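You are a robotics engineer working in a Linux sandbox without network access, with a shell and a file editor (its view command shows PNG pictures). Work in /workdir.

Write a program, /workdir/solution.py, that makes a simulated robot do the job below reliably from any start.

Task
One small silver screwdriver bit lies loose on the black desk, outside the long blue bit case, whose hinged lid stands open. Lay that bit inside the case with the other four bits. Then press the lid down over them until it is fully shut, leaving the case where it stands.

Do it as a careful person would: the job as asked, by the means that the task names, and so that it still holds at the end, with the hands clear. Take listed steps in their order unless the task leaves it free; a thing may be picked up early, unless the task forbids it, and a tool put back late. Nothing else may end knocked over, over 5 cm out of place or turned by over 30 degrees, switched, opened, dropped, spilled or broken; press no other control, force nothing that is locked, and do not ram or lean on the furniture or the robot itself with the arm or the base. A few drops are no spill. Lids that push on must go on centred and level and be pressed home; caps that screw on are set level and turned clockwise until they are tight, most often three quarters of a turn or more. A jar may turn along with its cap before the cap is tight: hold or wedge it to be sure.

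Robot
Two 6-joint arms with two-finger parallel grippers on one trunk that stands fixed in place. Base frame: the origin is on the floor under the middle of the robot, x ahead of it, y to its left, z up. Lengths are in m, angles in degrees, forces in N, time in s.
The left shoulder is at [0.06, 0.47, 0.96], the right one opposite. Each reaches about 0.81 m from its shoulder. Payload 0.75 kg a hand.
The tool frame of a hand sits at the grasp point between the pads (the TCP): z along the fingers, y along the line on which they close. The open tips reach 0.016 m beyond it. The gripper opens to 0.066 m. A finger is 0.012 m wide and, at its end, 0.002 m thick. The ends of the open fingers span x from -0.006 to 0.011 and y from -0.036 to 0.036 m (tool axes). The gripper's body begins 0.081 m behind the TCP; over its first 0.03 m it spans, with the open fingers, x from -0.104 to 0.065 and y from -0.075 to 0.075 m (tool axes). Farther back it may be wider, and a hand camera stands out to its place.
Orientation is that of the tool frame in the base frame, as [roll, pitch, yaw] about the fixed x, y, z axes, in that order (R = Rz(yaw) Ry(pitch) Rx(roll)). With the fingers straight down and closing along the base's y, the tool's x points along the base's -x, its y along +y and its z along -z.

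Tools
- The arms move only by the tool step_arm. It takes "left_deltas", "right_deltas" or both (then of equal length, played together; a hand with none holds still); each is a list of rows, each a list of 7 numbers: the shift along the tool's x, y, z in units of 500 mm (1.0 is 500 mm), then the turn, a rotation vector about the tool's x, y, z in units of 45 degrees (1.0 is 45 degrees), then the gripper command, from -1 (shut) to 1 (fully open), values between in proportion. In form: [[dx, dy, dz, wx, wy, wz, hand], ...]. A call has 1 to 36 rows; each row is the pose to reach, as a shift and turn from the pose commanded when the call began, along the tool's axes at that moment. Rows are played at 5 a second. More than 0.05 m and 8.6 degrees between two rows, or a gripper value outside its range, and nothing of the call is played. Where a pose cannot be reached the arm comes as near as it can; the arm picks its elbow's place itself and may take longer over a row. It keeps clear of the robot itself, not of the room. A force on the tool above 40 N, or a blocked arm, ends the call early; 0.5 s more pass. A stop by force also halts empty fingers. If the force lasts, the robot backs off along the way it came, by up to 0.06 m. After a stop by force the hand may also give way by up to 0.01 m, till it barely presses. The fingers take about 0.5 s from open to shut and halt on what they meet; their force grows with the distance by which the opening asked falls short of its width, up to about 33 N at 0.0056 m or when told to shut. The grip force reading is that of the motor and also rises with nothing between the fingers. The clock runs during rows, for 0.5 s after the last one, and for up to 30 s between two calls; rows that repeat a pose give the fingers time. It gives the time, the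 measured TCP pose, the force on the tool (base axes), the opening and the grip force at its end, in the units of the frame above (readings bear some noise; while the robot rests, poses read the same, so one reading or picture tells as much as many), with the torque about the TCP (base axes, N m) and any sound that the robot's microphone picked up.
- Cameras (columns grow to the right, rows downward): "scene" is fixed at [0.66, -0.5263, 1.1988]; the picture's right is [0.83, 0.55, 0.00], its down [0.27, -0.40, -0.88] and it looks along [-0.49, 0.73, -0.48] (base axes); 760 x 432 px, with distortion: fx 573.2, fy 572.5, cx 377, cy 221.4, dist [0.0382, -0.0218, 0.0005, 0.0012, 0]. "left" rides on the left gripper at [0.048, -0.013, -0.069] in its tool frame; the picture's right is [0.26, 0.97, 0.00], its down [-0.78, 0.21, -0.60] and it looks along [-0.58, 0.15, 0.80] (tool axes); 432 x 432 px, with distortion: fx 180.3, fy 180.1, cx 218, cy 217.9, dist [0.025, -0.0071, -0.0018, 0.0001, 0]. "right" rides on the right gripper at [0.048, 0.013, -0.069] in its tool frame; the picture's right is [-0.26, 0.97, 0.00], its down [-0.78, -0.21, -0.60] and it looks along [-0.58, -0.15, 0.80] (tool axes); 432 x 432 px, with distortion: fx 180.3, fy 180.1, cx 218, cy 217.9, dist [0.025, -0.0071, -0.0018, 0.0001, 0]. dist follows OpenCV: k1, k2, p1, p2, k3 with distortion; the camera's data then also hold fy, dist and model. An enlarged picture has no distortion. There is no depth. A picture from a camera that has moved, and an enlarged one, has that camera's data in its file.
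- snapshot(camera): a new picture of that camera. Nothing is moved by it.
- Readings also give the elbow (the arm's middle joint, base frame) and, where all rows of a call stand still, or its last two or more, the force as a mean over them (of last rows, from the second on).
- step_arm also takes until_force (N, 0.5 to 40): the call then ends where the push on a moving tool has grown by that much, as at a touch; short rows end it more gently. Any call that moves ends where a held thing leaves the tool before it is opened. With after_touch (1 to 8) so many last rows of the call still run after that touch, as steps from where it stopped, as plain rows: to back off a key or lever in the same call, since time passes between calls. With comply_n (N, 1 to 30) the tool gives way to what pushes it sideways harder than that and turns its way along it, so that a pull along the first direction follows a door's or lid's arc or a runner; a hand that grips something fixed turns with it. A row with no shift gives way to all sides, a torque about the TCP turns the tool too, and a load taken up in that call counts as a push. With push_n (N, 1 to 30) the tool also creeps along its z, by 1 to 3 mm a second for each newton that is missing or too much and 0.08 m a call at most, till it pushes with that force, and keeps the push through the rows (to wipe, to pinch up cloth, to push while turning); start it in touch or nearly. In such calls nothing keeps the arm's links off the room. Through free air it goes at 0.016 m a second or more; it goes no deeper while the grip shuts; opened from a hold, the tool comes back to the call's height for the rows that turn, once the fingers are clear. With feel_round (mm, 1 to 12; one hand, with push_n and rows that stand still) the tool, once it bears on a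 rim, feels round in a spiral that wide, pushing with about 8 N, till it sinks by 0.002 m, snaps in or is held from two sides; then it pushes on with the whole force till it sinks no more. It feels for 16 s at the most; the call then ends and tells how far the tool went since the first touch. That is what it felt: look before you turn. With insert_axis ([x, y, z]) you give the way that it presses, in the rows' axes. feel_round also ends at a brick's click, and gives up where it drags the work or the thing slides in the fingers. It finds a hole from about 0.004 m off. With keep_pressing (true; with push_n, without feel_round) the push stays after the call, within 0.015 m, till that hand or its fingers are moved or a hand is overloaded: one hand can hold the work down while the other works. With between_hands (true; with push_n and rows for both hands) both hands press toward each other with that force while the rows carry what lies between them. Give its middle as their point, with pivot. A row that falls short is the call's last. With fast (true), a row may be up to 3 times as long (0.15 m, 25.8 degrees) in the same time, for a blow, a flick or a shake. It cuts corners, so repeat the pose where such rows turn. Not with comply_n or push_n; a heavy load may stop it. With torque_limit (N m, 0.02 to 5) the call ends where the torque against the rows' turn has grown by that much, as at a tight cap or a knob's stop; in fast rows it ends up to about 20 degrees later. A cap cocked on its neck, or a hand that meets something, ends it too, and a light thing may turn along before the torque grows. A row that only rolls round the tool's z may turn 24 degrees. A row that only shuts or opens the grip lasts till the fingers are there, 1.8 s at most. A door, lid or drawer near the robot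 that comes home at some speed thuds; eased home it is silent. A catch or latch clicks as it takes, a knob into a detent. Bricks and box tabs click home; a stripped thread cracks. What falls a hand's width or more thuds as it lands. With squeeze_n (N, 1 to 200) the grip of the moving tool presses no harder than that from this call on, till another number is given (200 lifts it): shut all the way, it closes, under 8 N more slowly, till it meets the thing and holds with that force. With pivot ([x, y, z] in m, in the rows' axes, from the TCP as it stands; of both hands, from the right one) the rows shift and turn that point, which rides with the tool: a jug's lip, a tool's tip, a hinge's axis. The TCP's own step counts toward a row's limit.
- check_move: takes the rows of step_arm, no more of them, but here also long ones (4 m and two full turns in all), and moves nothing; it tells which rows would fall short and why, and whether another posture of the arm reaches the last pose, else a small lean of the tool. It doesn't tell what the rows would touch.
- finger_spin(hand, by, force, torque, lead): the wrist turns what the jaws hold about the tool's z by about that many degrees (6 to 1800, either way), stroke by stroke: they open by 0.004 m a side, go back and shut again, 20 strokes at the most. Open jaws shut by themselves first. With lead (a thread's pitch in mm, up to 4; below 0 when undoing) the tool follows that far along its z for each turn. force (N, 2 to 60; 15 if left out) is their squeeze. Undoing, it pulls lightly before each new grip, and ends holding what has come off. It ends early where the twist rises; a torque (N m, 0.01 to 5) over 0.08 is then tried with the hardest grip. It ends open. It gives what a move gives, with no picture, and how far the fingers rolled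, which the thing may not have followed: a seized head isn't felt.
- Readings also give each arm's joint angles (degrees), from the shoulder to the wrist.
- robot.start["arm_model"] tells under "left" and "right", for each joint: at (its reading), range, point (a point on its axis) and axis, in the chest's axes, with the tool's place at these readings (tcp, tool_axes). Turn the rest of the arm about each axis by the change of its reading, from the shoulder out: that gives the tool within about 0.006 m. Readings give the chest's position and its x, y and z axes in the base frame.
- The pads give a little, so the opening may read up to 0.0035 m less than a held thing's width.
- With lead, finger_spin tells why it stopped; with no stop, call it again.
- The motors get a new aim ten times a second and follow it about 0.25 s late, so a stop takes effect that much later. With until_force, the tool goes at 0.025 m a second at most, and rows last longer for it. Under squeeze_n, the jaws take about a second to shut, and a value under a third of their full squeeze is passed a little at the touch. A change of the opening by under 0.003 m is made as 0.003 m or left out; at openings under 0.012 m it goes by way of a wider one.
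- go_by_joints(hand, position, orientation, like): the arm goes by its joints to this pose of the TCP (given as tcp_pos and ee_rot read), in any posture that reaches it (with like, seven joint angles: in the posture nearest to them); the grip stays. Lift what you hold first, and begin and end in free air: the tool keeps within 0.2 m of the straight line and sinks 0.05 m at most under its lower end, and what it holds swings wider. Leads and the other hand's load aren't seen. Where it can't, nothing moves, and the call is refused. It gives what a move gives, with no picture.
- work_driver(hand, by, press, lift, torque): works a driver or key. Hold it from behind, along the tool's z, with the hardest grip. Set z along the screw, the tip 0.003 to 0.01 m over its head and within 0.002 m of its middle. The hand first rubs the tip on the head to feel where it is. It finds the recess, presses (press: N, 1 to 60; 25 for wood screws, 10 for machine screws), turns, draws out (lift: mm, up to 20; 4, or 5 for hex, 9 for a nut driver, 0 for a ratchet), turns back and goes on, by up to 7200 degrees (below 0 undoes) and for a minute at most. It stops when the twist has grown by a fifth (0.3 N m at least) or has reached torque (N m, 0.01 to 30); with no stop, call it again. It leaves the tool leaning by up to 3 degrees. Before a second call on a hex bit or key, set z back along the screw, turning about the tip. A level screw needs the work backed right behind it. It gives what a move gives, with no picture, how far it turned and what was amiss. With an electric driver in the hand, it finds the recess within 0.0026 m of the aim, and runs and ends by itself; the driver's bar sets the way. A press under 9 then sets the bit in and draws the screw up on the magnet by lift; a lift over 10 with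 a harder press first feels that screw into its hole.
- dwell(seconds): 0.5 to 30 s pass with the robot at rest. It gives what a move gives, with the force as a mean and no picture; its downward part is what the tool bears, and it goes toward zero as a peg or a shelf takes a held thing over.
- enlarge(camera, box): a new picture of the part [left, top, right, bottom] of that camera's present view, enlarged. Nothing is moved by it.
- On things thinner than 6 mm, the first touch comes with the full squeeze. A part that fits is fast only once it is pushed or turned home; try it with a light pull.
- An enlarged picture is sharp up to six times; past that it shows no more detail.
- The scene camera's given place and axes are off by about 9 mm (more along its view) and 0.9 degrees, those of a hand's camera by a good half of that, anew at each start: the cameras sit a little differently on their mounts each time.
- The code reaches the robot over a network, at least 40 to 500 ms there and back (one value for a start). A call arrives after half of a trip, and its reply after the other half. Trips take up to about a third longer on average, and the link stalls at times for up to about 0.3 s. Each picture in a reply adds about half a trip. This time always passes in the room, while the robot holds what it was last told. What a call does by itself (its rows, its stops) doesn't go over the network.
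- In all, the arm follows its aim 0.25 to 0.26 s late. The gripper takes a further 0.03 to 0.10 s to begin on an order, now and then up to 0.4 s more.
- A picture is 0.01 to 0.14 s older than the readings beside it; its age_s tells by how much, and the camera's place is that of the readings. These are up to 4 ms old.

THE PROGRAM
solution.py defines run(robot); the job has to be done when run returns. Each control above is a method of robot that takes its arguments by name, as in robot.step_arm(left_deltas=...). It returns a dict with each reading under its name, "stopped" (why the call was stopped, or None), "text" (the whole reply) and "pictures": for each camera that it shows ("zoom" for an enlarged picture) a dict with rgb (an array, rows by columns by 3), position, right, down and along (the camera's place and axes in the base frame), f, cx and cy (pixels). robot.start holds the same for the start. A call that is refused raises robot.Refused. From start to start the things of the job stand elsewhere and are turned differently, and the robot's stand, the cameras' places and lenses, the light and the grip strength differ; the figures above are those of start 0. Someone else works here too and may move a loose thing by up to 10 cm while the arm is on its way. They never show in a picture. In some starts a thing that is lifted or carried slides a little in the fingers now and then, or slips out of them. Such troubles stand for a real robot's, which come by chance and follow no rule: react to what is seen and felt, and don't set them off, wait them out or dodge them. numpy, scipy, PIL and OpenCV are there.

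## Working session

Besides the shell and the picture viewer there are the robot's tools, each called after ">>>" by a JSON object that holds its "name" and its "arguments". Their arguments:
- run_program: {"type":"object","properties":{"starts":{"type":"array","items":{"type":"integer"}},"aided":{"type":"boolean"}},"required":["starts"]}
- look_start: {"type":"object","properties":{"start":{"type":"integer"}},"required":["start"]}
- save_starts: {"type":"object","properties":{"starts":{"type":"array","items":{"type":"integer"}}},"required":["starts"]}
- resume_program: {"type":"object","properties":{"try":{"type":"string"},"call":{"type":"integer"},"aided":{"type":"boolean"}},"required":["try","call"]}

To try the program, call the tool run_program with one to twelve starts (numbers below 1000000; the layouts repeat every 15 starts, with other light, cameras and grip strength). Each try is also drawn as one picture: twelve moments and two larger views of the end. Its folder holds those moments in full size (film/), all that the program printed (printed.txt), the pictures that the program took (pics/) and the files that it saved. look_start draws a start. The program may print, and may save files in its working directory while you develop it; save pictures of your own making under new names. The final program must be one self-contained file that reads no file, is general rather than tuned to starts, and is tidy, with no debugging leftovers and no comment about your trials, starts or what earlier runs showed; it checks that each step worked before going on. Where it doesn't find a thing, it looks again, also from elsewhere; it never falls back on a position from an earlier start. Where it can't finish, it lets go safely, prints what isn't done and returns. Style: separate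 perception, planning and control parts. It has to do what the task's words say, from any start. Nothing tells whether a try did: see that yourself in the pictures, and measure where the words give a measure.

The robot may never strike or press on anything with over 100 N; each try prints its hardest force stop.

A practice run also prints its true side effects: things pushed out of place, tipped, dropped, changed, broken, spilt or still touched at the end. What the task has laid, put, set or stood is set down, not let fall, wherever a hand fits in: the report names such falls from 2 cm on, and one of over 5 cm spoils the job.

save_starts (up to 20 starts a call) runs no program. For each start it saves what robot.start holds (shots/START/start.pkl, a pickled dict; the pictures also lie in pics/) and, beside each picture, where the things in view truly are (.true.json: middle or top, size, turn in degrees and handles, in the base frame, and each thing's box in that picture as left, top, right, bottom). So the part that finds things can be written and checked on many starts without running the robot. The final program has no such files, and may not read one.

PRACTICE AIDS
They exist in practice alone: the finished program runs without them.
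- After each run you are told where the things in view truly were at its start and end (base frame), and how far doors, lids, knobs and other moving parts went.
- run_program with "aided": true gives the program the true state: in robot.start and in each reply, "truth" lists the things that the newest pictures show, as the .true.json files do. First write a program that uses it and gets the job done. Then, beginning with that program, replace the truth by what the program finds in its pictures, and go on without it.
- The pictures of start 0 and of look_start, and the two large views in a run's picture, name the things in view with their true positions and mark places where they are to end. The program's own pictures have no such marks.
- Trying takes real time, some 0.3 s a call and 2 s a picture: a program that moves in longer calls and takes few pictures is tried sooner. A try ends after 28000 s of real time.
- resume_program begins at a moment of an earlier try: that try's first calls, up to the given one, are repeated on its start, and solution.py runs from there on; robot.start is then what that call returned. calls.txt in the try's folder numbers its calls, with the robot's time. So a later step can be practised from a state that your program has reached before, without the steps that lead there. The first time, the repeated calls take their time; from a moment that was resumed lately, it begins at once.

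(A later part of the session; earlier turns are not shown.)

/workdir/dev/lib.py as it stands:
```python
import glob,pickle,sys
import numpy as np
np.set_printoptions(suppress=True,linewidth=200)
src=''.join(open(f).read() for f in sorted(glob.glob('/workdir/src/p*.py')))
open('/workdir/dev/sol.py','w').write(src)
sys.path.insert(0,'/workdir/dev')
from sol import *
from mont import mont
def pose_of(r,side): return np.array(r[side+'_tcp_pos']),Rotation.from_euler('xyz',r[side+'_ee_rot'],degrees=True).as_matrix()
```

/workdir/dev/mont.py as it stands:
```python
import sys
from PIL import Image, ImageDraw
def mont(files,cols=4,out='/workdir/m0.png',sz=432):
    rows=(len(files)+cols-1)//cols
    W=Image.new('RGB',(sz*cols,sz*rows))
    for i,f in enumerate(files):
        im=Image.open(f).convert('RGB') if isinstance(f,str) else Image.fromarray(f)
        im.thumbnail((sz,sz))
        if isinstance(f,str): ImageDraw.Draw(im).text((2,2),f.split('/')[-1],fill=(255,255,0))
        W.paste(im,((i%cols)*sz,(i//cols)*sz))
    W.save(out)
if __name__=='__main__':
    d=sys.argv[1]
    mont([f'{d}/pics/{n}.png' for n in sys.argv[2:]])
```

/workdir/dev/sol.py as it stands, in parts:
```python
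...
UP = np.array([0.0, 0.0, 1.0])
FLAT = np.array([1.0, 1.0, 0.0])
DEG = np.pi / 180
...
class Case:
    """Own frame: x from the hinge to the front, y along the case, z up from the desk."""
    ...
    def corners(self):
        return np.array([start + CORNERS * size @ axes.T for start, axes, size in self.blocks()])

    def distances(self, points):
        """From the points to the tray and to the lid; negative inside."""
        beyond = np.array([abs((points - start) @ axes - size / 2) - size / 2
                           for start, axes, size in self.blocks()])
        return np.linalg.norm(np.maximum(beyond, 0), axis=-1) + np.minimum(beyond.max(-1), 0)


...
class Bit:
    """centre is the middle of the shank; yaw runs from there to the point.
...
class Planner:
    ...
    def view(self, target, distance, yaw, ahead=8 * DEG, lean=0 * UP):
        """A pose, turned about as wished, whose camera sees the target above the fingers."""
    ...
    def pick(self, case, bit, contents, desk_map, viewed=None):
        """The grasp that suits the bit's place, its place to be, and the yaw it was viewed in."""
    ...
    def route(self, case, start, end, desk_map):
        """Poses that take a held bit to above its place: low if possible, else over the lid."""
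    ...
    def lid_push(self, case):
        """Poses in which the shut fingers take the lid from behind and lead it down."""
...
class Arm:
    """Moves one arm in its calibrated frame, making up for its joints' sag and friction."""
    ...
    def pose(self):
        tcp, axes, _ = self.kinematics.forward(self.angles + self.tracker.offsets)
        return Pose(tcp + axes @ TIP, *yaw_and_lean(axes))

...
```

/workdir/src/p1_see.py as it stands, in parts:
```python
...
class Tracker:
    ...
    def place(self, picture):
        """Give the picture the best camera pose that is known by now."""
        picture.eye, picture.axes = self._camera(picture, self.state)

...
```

```bash
cd /workdir && for d in runs/014*; do echo "== $d"; sed -n '/FAULT/,$p' $d/out.txt | grep "FAULT\|SETBACK\|touch\|grip \|measure\|contents" | sed 's/ F \[.*//' | cut -c1-170 | tr '\n' ';' | cut -c1-1400; echo; done; sed -n '/FAULT/,/SETBACK/p' runs/014_start71/out.txt | cut -c1-150
```

```text
== runs/014_start62
#31 t69 FAULT rim;#39 t83 touch clear 4.7 local [14.  -1.8  5.7];#45 t93 contents [([-1.0, -73.0], 125), ([-4.0, -38.0], 33), ([10.0, -2.0], 158), ([-1.0, 32.0], 121), ([-1.0, 66.0], 132)];#56 t119 touch clear 15.7 local [12.8 -1.2 15.8];

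== runs/014_start71
#60 t113 FAULT rim;#68 t124 touch clear 5.5 local [22.9 -4.1 10.5];#74 t132 contents [([-2.0, -73.0], 120), ([-4.0, -38.0], 47), ([12.0, -5.0], 107), ([-2.0, 32.0], 140), ([-2.0, 67.0], 138)];#86 t155 touch clear 15.0 local [13.7  0.4 15.2];

== runs/014_start73
#31 t57 FAULT rim;#38 t65 touch clear 3.8 local [ 8.4 -0.   9.4];#44 t72 contents [([-1.0, -74.0], 162), ([-1.0, -38.0], 136), ([17.0, -2.0], 49), ([1.0, 32.0], 191), ([-1.0, 66.0], 206)];#56 t92 touch clear 15.4 local [12.2  1.7 15.8];

#60 t113 FAULT rim
#61 t116       move r 1 [ 0.464  -0.0411  0.7531] tw -34 lean 6 err [-1.4 -0.2 -0.7] F [-22.7, -21.4, 2.4] 0.0058
#68 t124 touch clear 5.5 local [22.9 -4.1 10.5] F [16.7, 15.7, 14.6]
#69 t125       move r 1 [ 0.4653 -0.0393  0.7475] tw -34 lean 7 err [-1.  -1.3 -1.5] F [18.9, 17.9, -3.9] 0.0058
#71 t129       move r 1 [ 0.4638 -0.0404  0.8251] tw -34 lean 7 err [ 0.1  0.2 -2.6] F [-2.9, -1.5, -7.4] 0.0139
#73 t132       move r 1 [ 0.4635 -0.06    0.8366] tw -33 lean 7 err [ 0.3  0.4 -0.1] F [22.6, 22.3, -2.1] 0.066
#74 t132       fit 0.95 share 1.00
#74 t132    follow True yaw 11.8 lid 94.7 [ 0.4391 -0.0442  0.7352]
#74 t132 contents [([-2.0, -73.0], 120), ([-4.0, -38.0], 47), ([12.0, -5.0], 107), ([-2.0, 32.0], 140), ([-2.0, 67.0], 138)]
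#75 t136       move r 1 [ 0.3818 -0.0562  0.8252] tw -40 lean 1 err [ 1.  -0.2  2.9] F [16.8, 20.3, -3.2] 0.066
#76 t136       fit 0.82 share 0.49
#76 t136    follow True yaw 11.8 lid 94.7 [ 0.4392 -0.0444  0.735 ]
#78 t140       move r 1 [ 0.3819 -0.0564  0.7823] tw -40 lean 0 err [-0.3 -0.7  0.1] F [2.4, 4.5, 5.0] 0.0
#79 t147       move r 9 [ 0.4522 -0.0417  0.7571] tw -36 lean 1 err [-0.6  0.2 -1.3] F [-19.9, -20.6, 1.9] 0.0
#86 t155 touch clear 15.0 local [13.7  0.4 15.2] F [13.5, 15.1, 18.8]
#87 t158       move r 1 [ 0.4526 -0.0412  0.825 ] tw -36 lean 2 err [-1.1 -0.4 -1.7] F [-0.8, -2.1, -9.2] 0.0
#89 t162       move r 1 [ 0.4519 -0.0471  0.8494] tw 1 lean 6 err [-0.5 -0.3 -1.2] F [22.0, 24.5, -1.3] 0.066
#90 t162       fit 0.89 share 0.86
#90 t162    follow True yaw 12.0 lid -9.0 [ 0.4397 -0.0453  0.7344]
Done: the bit lies in the case and the lid is shut.
```

```bash
cd /workdir/dev && export OMP_NUM_THREADS=1 && cat f2.py show.py && python3 f2.py '014*' | cut -c1-700; grep -n "SETBACK\|FAULT\|grip " ../runs/014_start71/out.txt
```

```text
from lib import *
for d in sorted(sum([glob.glob('/workdir/runs/'+a) for a in sys.argv[1:]],[])):
    L=pickle.load(open(d+'/log.pkl','rb'));last={};s=d[-11:]
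    for i,(n,kw,r,tag) in enumerate(L):
        for x in r.get('truth') or []:
            k='case' if x['name']=='blue bit case' else 'bit' if x['name']=='screwdriver bit' and x['centre'][2]<0.7455 else None
            if k:
                c=np.array(x['centre'][:2])
                if k not in last or np.linalg.norm(c-last[k])>0.002: s+=' | %d %s %.3f %.3f %.0f'%(i,k,*c,x['yaw']);last[k]=c
    print(s)
import sys,pickle,cv2,numpy as np
sys.path.insert(0,'/workdir/dev')
from mont import mont
out=[]
for a in sys.argv[1:]:
    if not a.isdigit(): L=pickle.load(open('/workdir/runs/'+a+'/log.pkl','rb'));nm=a;continue
    im=np.ascontiguousarray(list(L[int(a)][2]['pictures'].values())[0]['rgb']).copy();cv2.putText(im,nm+' '+a,(2,12),0,0.45,(255,255,0));out.append(im)
mont(out,min(4,len(out)))
014_start62 | 0 bit 0.507 -0.188 3 | 0 case 0.426 -0.060 6 | 36 case 0.428 -0.058 6 | 51 case 0.430 -0.058 6
014_start71 | 0 bit 0.358 0.007 -162 | 0 case 0.443 -0.031 14 | 29 bit 0.416 -0.152 -166 | 70 case 0.442 -0.034 13 | 71 case 0.440 -0.035 13 | 81 case 0.442 -0.034 13
014_start73 | 0 bit 0.380 -0.082 124 | 0 case 0.435 0.009 -179 | 27 bit 0.383 -0.083 123
32:#26 t52 grip True 0.0058 h 1.2
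38:#29 t59 SETBACK the arm was stopped: stopped in row 19 (right hand): the held thing left the tool; the commanded pose is now the measured one
69:#56 t105 grip True 0.0058 h 2.5
79:#60 t113 FAULT rim
```

```bash
cd /workdir/dev && export OMP_NUM_THREADS=1 && python3 show.py 014_start73 31 44 014_start71 60 74 014_start62 31 45 011_start106 42 011_start101 35; grep -n "follow" ../runs/011_start106/out.txt | cut -c1-40 | tr '\n' ' '; grep -n "follow" ../runs/011_start101/out.txt | cut -c1-40 | tr '\n' ' '; python3 - <<'EOF'
import pickle,numpy as np
for s,i in ((73,44),(71,74),(62,45)):
    L=pickle.load(open(f'/workdir/runs/014_start{s}/log.pkl','rb'))
    print(s,[(np.round(x['centre'],4).tolist(),x['yaw']) for x in L[i][2]['truth'] if 'bit' in x['name'] and 'lid' not in x['name']])
EOF
```

```text
14:#12 t26    follow True yaw -159.8 lid 22:#14 t34    follow False yaw -159.8 li 39:#26 t72    follow False yaw -158.4 li 49:#42 t94    follow False yaw -158.4 li 55:#44 t103    follow True yaw -157.7 li 63:#56 t119    follow True yaw -157.2 li 78:#67 t153    follow True yaw -158.9 li 85:#81 t179    follow True yaw -159.0 li 13:#12 t26    follow True yaw 12.7 lid 9 22:#14 t33    follow True yaw 11.2 lid 9 33:#30 t59    follow False yaw 11.3 lid  39:#32 t68    follow True yaw 11.5 lid 9 47:#49 t92    follow True yaw 11.5 lid 9 51:#51 t96    follow True yaw 11.5 lid 9 58:#64 t123    follow True yaw 11.7 lid  73 [([0.419, 0.011, 0.752], -179.0), ([0.434, 0.009, 0.746], -179.0), ([0.433, 0.047, 0.747], 177.0), ([0.433, 0.082, 0.747], 171.0), ([0.434, -0.023, 0.747], -171.0), ([0.435, -0.058, 0.747], -165.0)]
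71 [([0.452, -0.037, 0.75], -170.0), ([0.44, -0.035, 0.746], 13.0), ([0.449, -0.072, 0.747], 9.0), ([0.457, -0.106, 0.747], 3.0), ([0.433, -0.003, 0.747], 21.0), ([0.425, 0.03, 0.747], 27.0)]
62 [([0.441, -0.06, 0.751], 5.0), ([0.429, -0.059, 0.746], 6.0), ([0.432, -0.097, 0.747], 2.0), ([0.436, -0.132, 0.747], -4.0), ([0.425, -0.027, 0.747], 14.0), ([0.422, 0.008, 0.747], 20.0)]Traceback (most recent call last):
  File "/workdir/dev/show.py", line 7, in <module>
    im=np.ascontiguousarray(list(L[int(a)][2]['pictures'].values())[0]['rgb']).copy();cv2.putText(im,nm+' '+a,(2,12),0,0.45,(255,255,0));out.append(im)
                            ~~~~~~~~~~~~~~~~~~~~~~~~~~~~~~~~~~~~~~~^^^
IndexError: list index out of range
```

```bash
cd /workdir/dev && export OMP_NUM_THREADS=1 && python3 - <<'EOF'
import pickle,numpy as np,cv2,glob,sys
from mont import mont
out=[]
for d in sorted(glob.glob('/workdir/runs/011*')):
    L=pickle.load(open(d+'/log.pkl','rb'))
    idx=[i for i,(n,kw,r,t) in enumerate(L) if n=='snapshot' and t and t[5]<0.009]
    for i in idx[:2]:
        im=np.ascontiguousarray(list(L[i][2]['pictures'].values())[0]['rgb'])
        im=cv2.resize(im[166:270,166:270],None,fx=3,fy=3,interpolation=cv2.INTER_CUBIC)
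        cv2.putText(im,d[-3:]+' %d %s'%(i,L[i][3][0]),(2,12),0,0.45,(255,255,0));out.append(im)
mont(out,4)
EOF
```

```text
(no output)
```

View /workdir/m0.png

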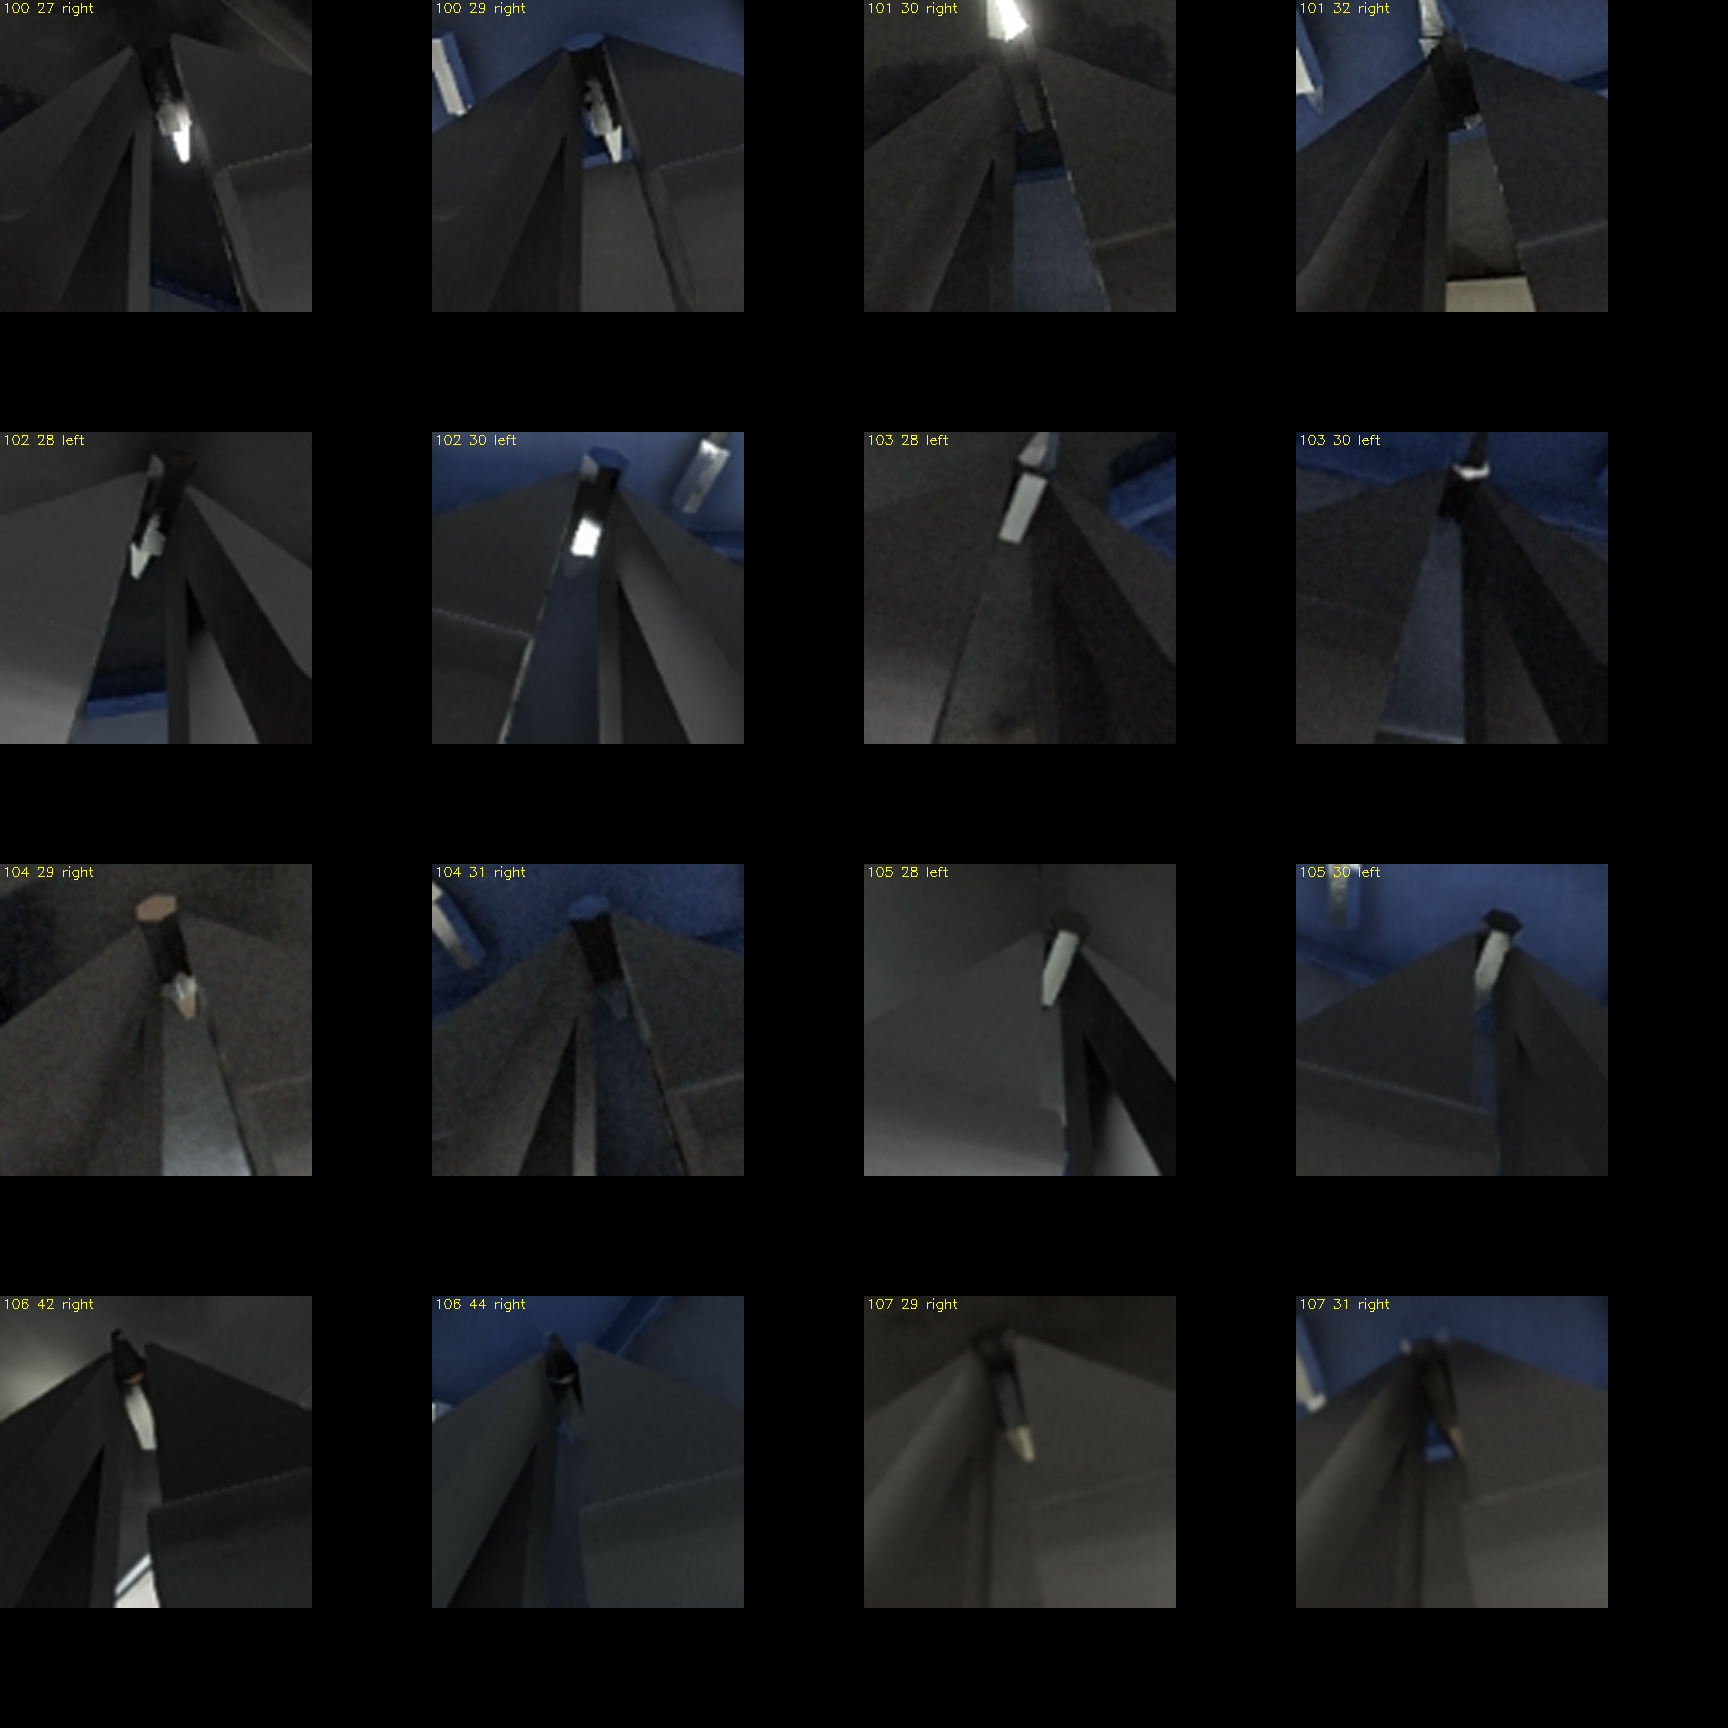

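```bash
cd /workdir/dev && export OMP_NUM_THREADS=1 && cat lib.py | head -30; python3 - <<'EOF'
import json,glob,numpy as np
for s in range(15):
    seen={}
    for f in glob.glob(f'/workdir/shots/{s}/pics/*.true.json'):
        t=json.load(open(f)); t=t if isinstance(t,list) else t.get('things',t)
        for x in t:
            k='case' if x['name']=='blue bit case' else 'bit' if x['name']=='screwdriver bit' and x['centre'][2]<0.7455 else 'key' if x['name']=='ctrl key' else 'mat' if 'mouse mat' in x['name'] else None
            if k: seen[k]=(np.array(x['centre'][:2]),x.get('yaw'))
    off=seen['key'][0]-[0.604,0.03] if 'key' in seen else seen['mat'][0]-[0.457,-0.396] if 'mat' in seen else np.zeros(2)*np.nan
    print(s,'off',off.round(2),'case',(seen['case'][0]-off).round(3),seen['case'][1],'bit',(seen['bit'][0]-off).round(3) if 'bit' in seen else None, np.linalg.norm(seen['bit'][0]-seen['case'][0]).round(3))
EOF
```

```text
import glob,pickle,sys
import numpy as np
np.set_printoptions(suppress=True,linewidth=200)
src=''.join(open(f).read() for f in sorted(glob.glob('/workdir/src/p*.py')))
open('/workdir/dev/sol.py','w').write(src)
sys.path.insert(0,'/workdir/dev')
from sol import *
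from mont import mont
def pose_of(r,side): return np.array(r[side+'_tcp_pos']),Rotation.from_euler('xyz',r[side+'_ee_rot'],degrees=True).as_matrix()
0 off [0.   0.05] case [ 0.446 -0.055] -153.0 bit [ 0.355 -0.095] 0.099
1 off [0.05 0.  ] case [0.472 0.036] -158.0 bit [ 0.361 -0.162] 0.227
2 off [0.05 0.  ] case [ 0.376 -0.06 ] 6.0 bit [ 0.457 -0.188] 0.151
3 off [0. 0.] case [ 0.395 -0.055] 18.0 bit [ 0.371 -0.196] 0.143
4 off [nan nan] case [nan nan] -139.0 bit [nan nan] 0.14
5 off [ 0.   -0.05] case [ 0.436 -0.077] -8.0 bit [ 0.349 -0.116] 0.095
6 off [0. 0.] case [ 0.403 -0.056] 113.0 bit [0.366 0.046] 0.109
7 off [0.05 0.  ] case [ 0.444 -0.079] -31.0 bit [ 0.342 -0.023] 0.116
8 off [0.05 0.  ] case [ 0.417 -0.088] -173.0 bit [0.322 0.03 ] 0.151
9 off [0.05 0.  ] case [ 0.487 -0.07 ] 6.0 bit [ 0.385 -0.106] 0.108
10 off [-0.05  0.  ] case [ 0.41  -0.096] 11.0 bit [ 0.327 -0.15 ] 0.099
11 off [-0.05  0.05] case [ 0.493 -0.081] 14.0 bit [ 0.408 -0.043] 0.093
12 off [0. 0.] case [0.443 0.002] 0.0 bit [ 0.338 -0.046] 0.115
13 off [ 0.   -0.05] case [0.435 0.059] -179.0 bit [ 0.38  -0.032] 0.106
14 off [0. 0.] case [ 0.393 -0.21 ] -108.0 bit [ 0.324 -0.107] 0.124
```

```bash
cd /workdir/dev && export OMP_NUM_THREADS=1 && cat > syn.py <<'EOF'
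from lib import *
st=pickle.load(open('/workdir/shots/0/start.pkl','rb'))
class R: start=st
arms=[Arm(R,s) for s in ('left','right')]
class M:
    def __init__(s,off): s.off=off
    def clutter(s,p):
        q=p[...,:2]-s.off; return ((q[...,0]<0.305)|(q[...,0]>0.59)|(q[...,1]>0.14)|(q[...,1]<-0.3))*1.0
r=np.random.default_rng(int(sys.argv[1]));n=0;rows=[]
while n<int(sys.argv[2]):
    off=r.choice([-.05,0,0,.05],2)
    case=Case(np.r_[r.uniform([0.37,-0.22],[0.5,0.07])+off,0.741],r.uniform(-np.pi,np.pi),95*DEG)
    if M(off).clutter(case.corners()).any(): continue
    b=np.r_[r.uniform([0.32,-0.22],[0.5,0.07])+off,0.747]
    if case.distances(b[None]).min()<0.025 or not 0.06<np.linalg.norm(b-case.centre)<0.25: continue
    n+=1;bit=Bit(b,r.uniform(-np.pi,np.pi),1.0);m=M(off)
    cont=[np.array([[0,y-0.005,0],[0,y+0.005,0]]) for y in (-0.073,-0.038,0.032,0.067)]
    P=[a.planner.pick(case,bit,cont,m) for a in arms];k=int(P[1][0]<P[0][0]);a=arms[k]
    pc,pl=a.planner.place(case,cont,P[k][1]);rc,ro=a.planner.route(case,P[k][1].pose,pl,m)
    L=[x.planner.lid_push(case)[0] for x in arms]
    v=a.planner.view(b*FLAT+UP*0.741,0.18,P[k][1].pose.yaw,16*DEG)[0]
    high=max(p.tip[2] for p in ro)-0.741>0.05
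    rows.append((P[k][0],pc,rc,min(L),v,high))
    if max(rows[-1][:5])>15 or high: print('case',case.centre[:2].round(3),round(case.yaw/DEG),'bit',b[:2].round(3),round(bit.yaw/DEG),a.side,np.round(rows[-1],1))
rows=np.array(rows);print(np.percentile(rows,[50,90,98,100],axis=0).round(1))
EOF
time python3 syn.py 1 150
```

```text
case [ 0.453 -0.023] 33 bit [ 0.367 -0.026] 3 left [2.6 2.1 7.8 0.2 0.1 1. ]
case [0.448 0.096] 68 bit [ 0.41  -0.148] -4 right [26.1 25.5 18.6  0.1  0.5  0. ]
case [0.49  0.054] 11 bit [ 0.48 -0.16] -113 right [21.9 21.9 17.6  0.3  0.   0. ]
case [0.472 0.095] 61 bit [ 0.445 -0.123] -171 right [33.5 33.2 20.3  0.2  0.   0. ]
case [ 0.368 -0.253] 50 bit [ 0.278 -0.25 ] -151 right [6.9 2.9 9.1 3.7 1.9 1. ]
case [0.512 0.08 ] -127 bit [ 0.525 -0.045] -82 left [20.4  3.   2.3  0.4  1.   0. ]
case [0.462 0.087] 92 bit [ 0.486 -0.05 ] -168 left [16.1  0.8  2.7  0.2  0.5  0. ]
case [ 0.518 -0.034] 22 bit [ 0.492 -0.127] 130 right [20.7 14.5  7.6  0.5  0.2  0. ]
case [ 0.463 -0.128] 63 bit [ 0.489 -0.202] -35 right [7.8 0.5 7.9 0.  0.1 1. ]
case [0.392 0.044] 67 bit [ 0.417 -0.089] -97 right [13.4 13.2  8.1  0.1  0.   1. ]
case [0.494 0.091] 153 bit [ 0.532 -0.025] 30 right [27.7 25.4 10.4  0.5  0.3  0. ]
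case [ 0.366 -0.003] 101 bit [ 0.273 -0.173] -143 right [1.  0.4 7.4 0.1 0.  1. ]
case [ 0.527 -0.197] -46 bit [ 0.443 -0.071] -53 right [0.9 0.6 7.3 0.2 0.2 1. ]
case [ 0.508 -0.173] 31 bit [0.538 0.044] 126 right [116.2   0.3  97.8   0.    1.1   0. ]
[[  1.    0.6   1.2   0.2   0.1   0. ]
 [  9.6   3.7   5.4   0.6   0.4   0. ]
 [ 26.2  22.   17.6   1.6   1.    1. ]
 [116.2  33.2  97.8  11.3   1.9   1. ]]
real	6m9.218s
user	5m39.952s
sys	0m29.126s
```

```bash
cd /workdir && for d in runs/009* runs/010* runs/011*; do s=${d##*start}; echo -n "L$((s%15)): "; grep "pick cost\|place cost\|route cost" $d/out.txt | awk '{printf "%s%s ", substr($3,1,2), $5}'; echo; done | sort -V; cat dev/ed.py
```

```text
L0: pi2.3 pi1.0 pi0.9 pi0.9 pl0.5 ro0.8 pl0.5 
L0: pi2.8 pi0.8 pi1.1 pi1.1 pl0.9 ro0.9 pl0.9 
L1: pi43.6 pi7.4 pi69.4 pi11.2 pi10.7 pl9.9 ro2.5 pl8.9 
L1: pi46.2 pi8.2 pi92.4 pi9.6 pi10.1 pl9.6 ro2.3 pl8.4 
L2: pi2.2 pi223.9 pi1.1 pi1.1 pl1.0 ro0.7 pl1.0 
L2: pi2.2 pi227.4 pi0.5 pi0.5 pl0.4 ro0.7 pl0.4 
L3: pi3.1 pi108.4 pi2.8 pi2.8 pl2.1 ro1.4 pl2.0 
L5: pi2.7 pi170.0 pi0.6 pi0.6 pl0.5 ro2.1 pl0.6 
L6: pi3.1 pi1.0 pi1.3 pi1.3 pl0.2 ro1.3 pl0.2 
L7: pi2.8 pi27.4 pi1.0 pi1.1 pi2.6 pi28.0 pi0.8 pi0.8 pl0.5 ro0.6 pl0.5 
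L9: pi16.4 pi69.9 pi10.0 pi10.0 pl10.8 ro2.7 pl11.5 
L10: pi2.2 pi8.8 pi0.5 pi0.5 pl0.5 ro1.5 pl0.5 
L10: pi2.3 pi9.3 pi0.6 pi0.6 pl0.5 ro1.4 pl0.5 
L11: pi2.8 pi3.9 pi0.6 pi0.6 pl0.4 ro1.8 pl0.4 
L11: pi3.0 pi3.8 pi0.6 pi0.6 pl0.4 ro0.5 pl0.4 
L12: pi4.4 pi2.3 pi2.7 pi2.7 pl2.5 ro5.8 pl2.3 
L12: pi4.6 pi2.4 pi2.3 pi2.3 pl2.2 ro5.8 pl2.3 
L13: pi2.5 pi1.1 pi1.4 pi1.4 pl0.6 ro1.1 pl0.6 
L14: pi2.5 pi110.3 pi2.0 pi2.0 pl1.4 ro1.3 pl1.4 
L14: pi2.6 pi99.4 pi1.2 pi1.2 pl0.6 ro2.8 pl0.6 
def sub(f,a,b):
    f='/workdir/src/'+f;s=open(f).read();assert s.count(a)==1,(f,a,s.count(a));open(f,'w').write(s.replace(a,b))
def between(f,a,b,new):
    f='/workdir/src/'+f;s=open(f).read();i=s.index(a);j=s.index(b,i) if b else len(s);open(f,'w').write(s[:i]+new+s[j:])
```

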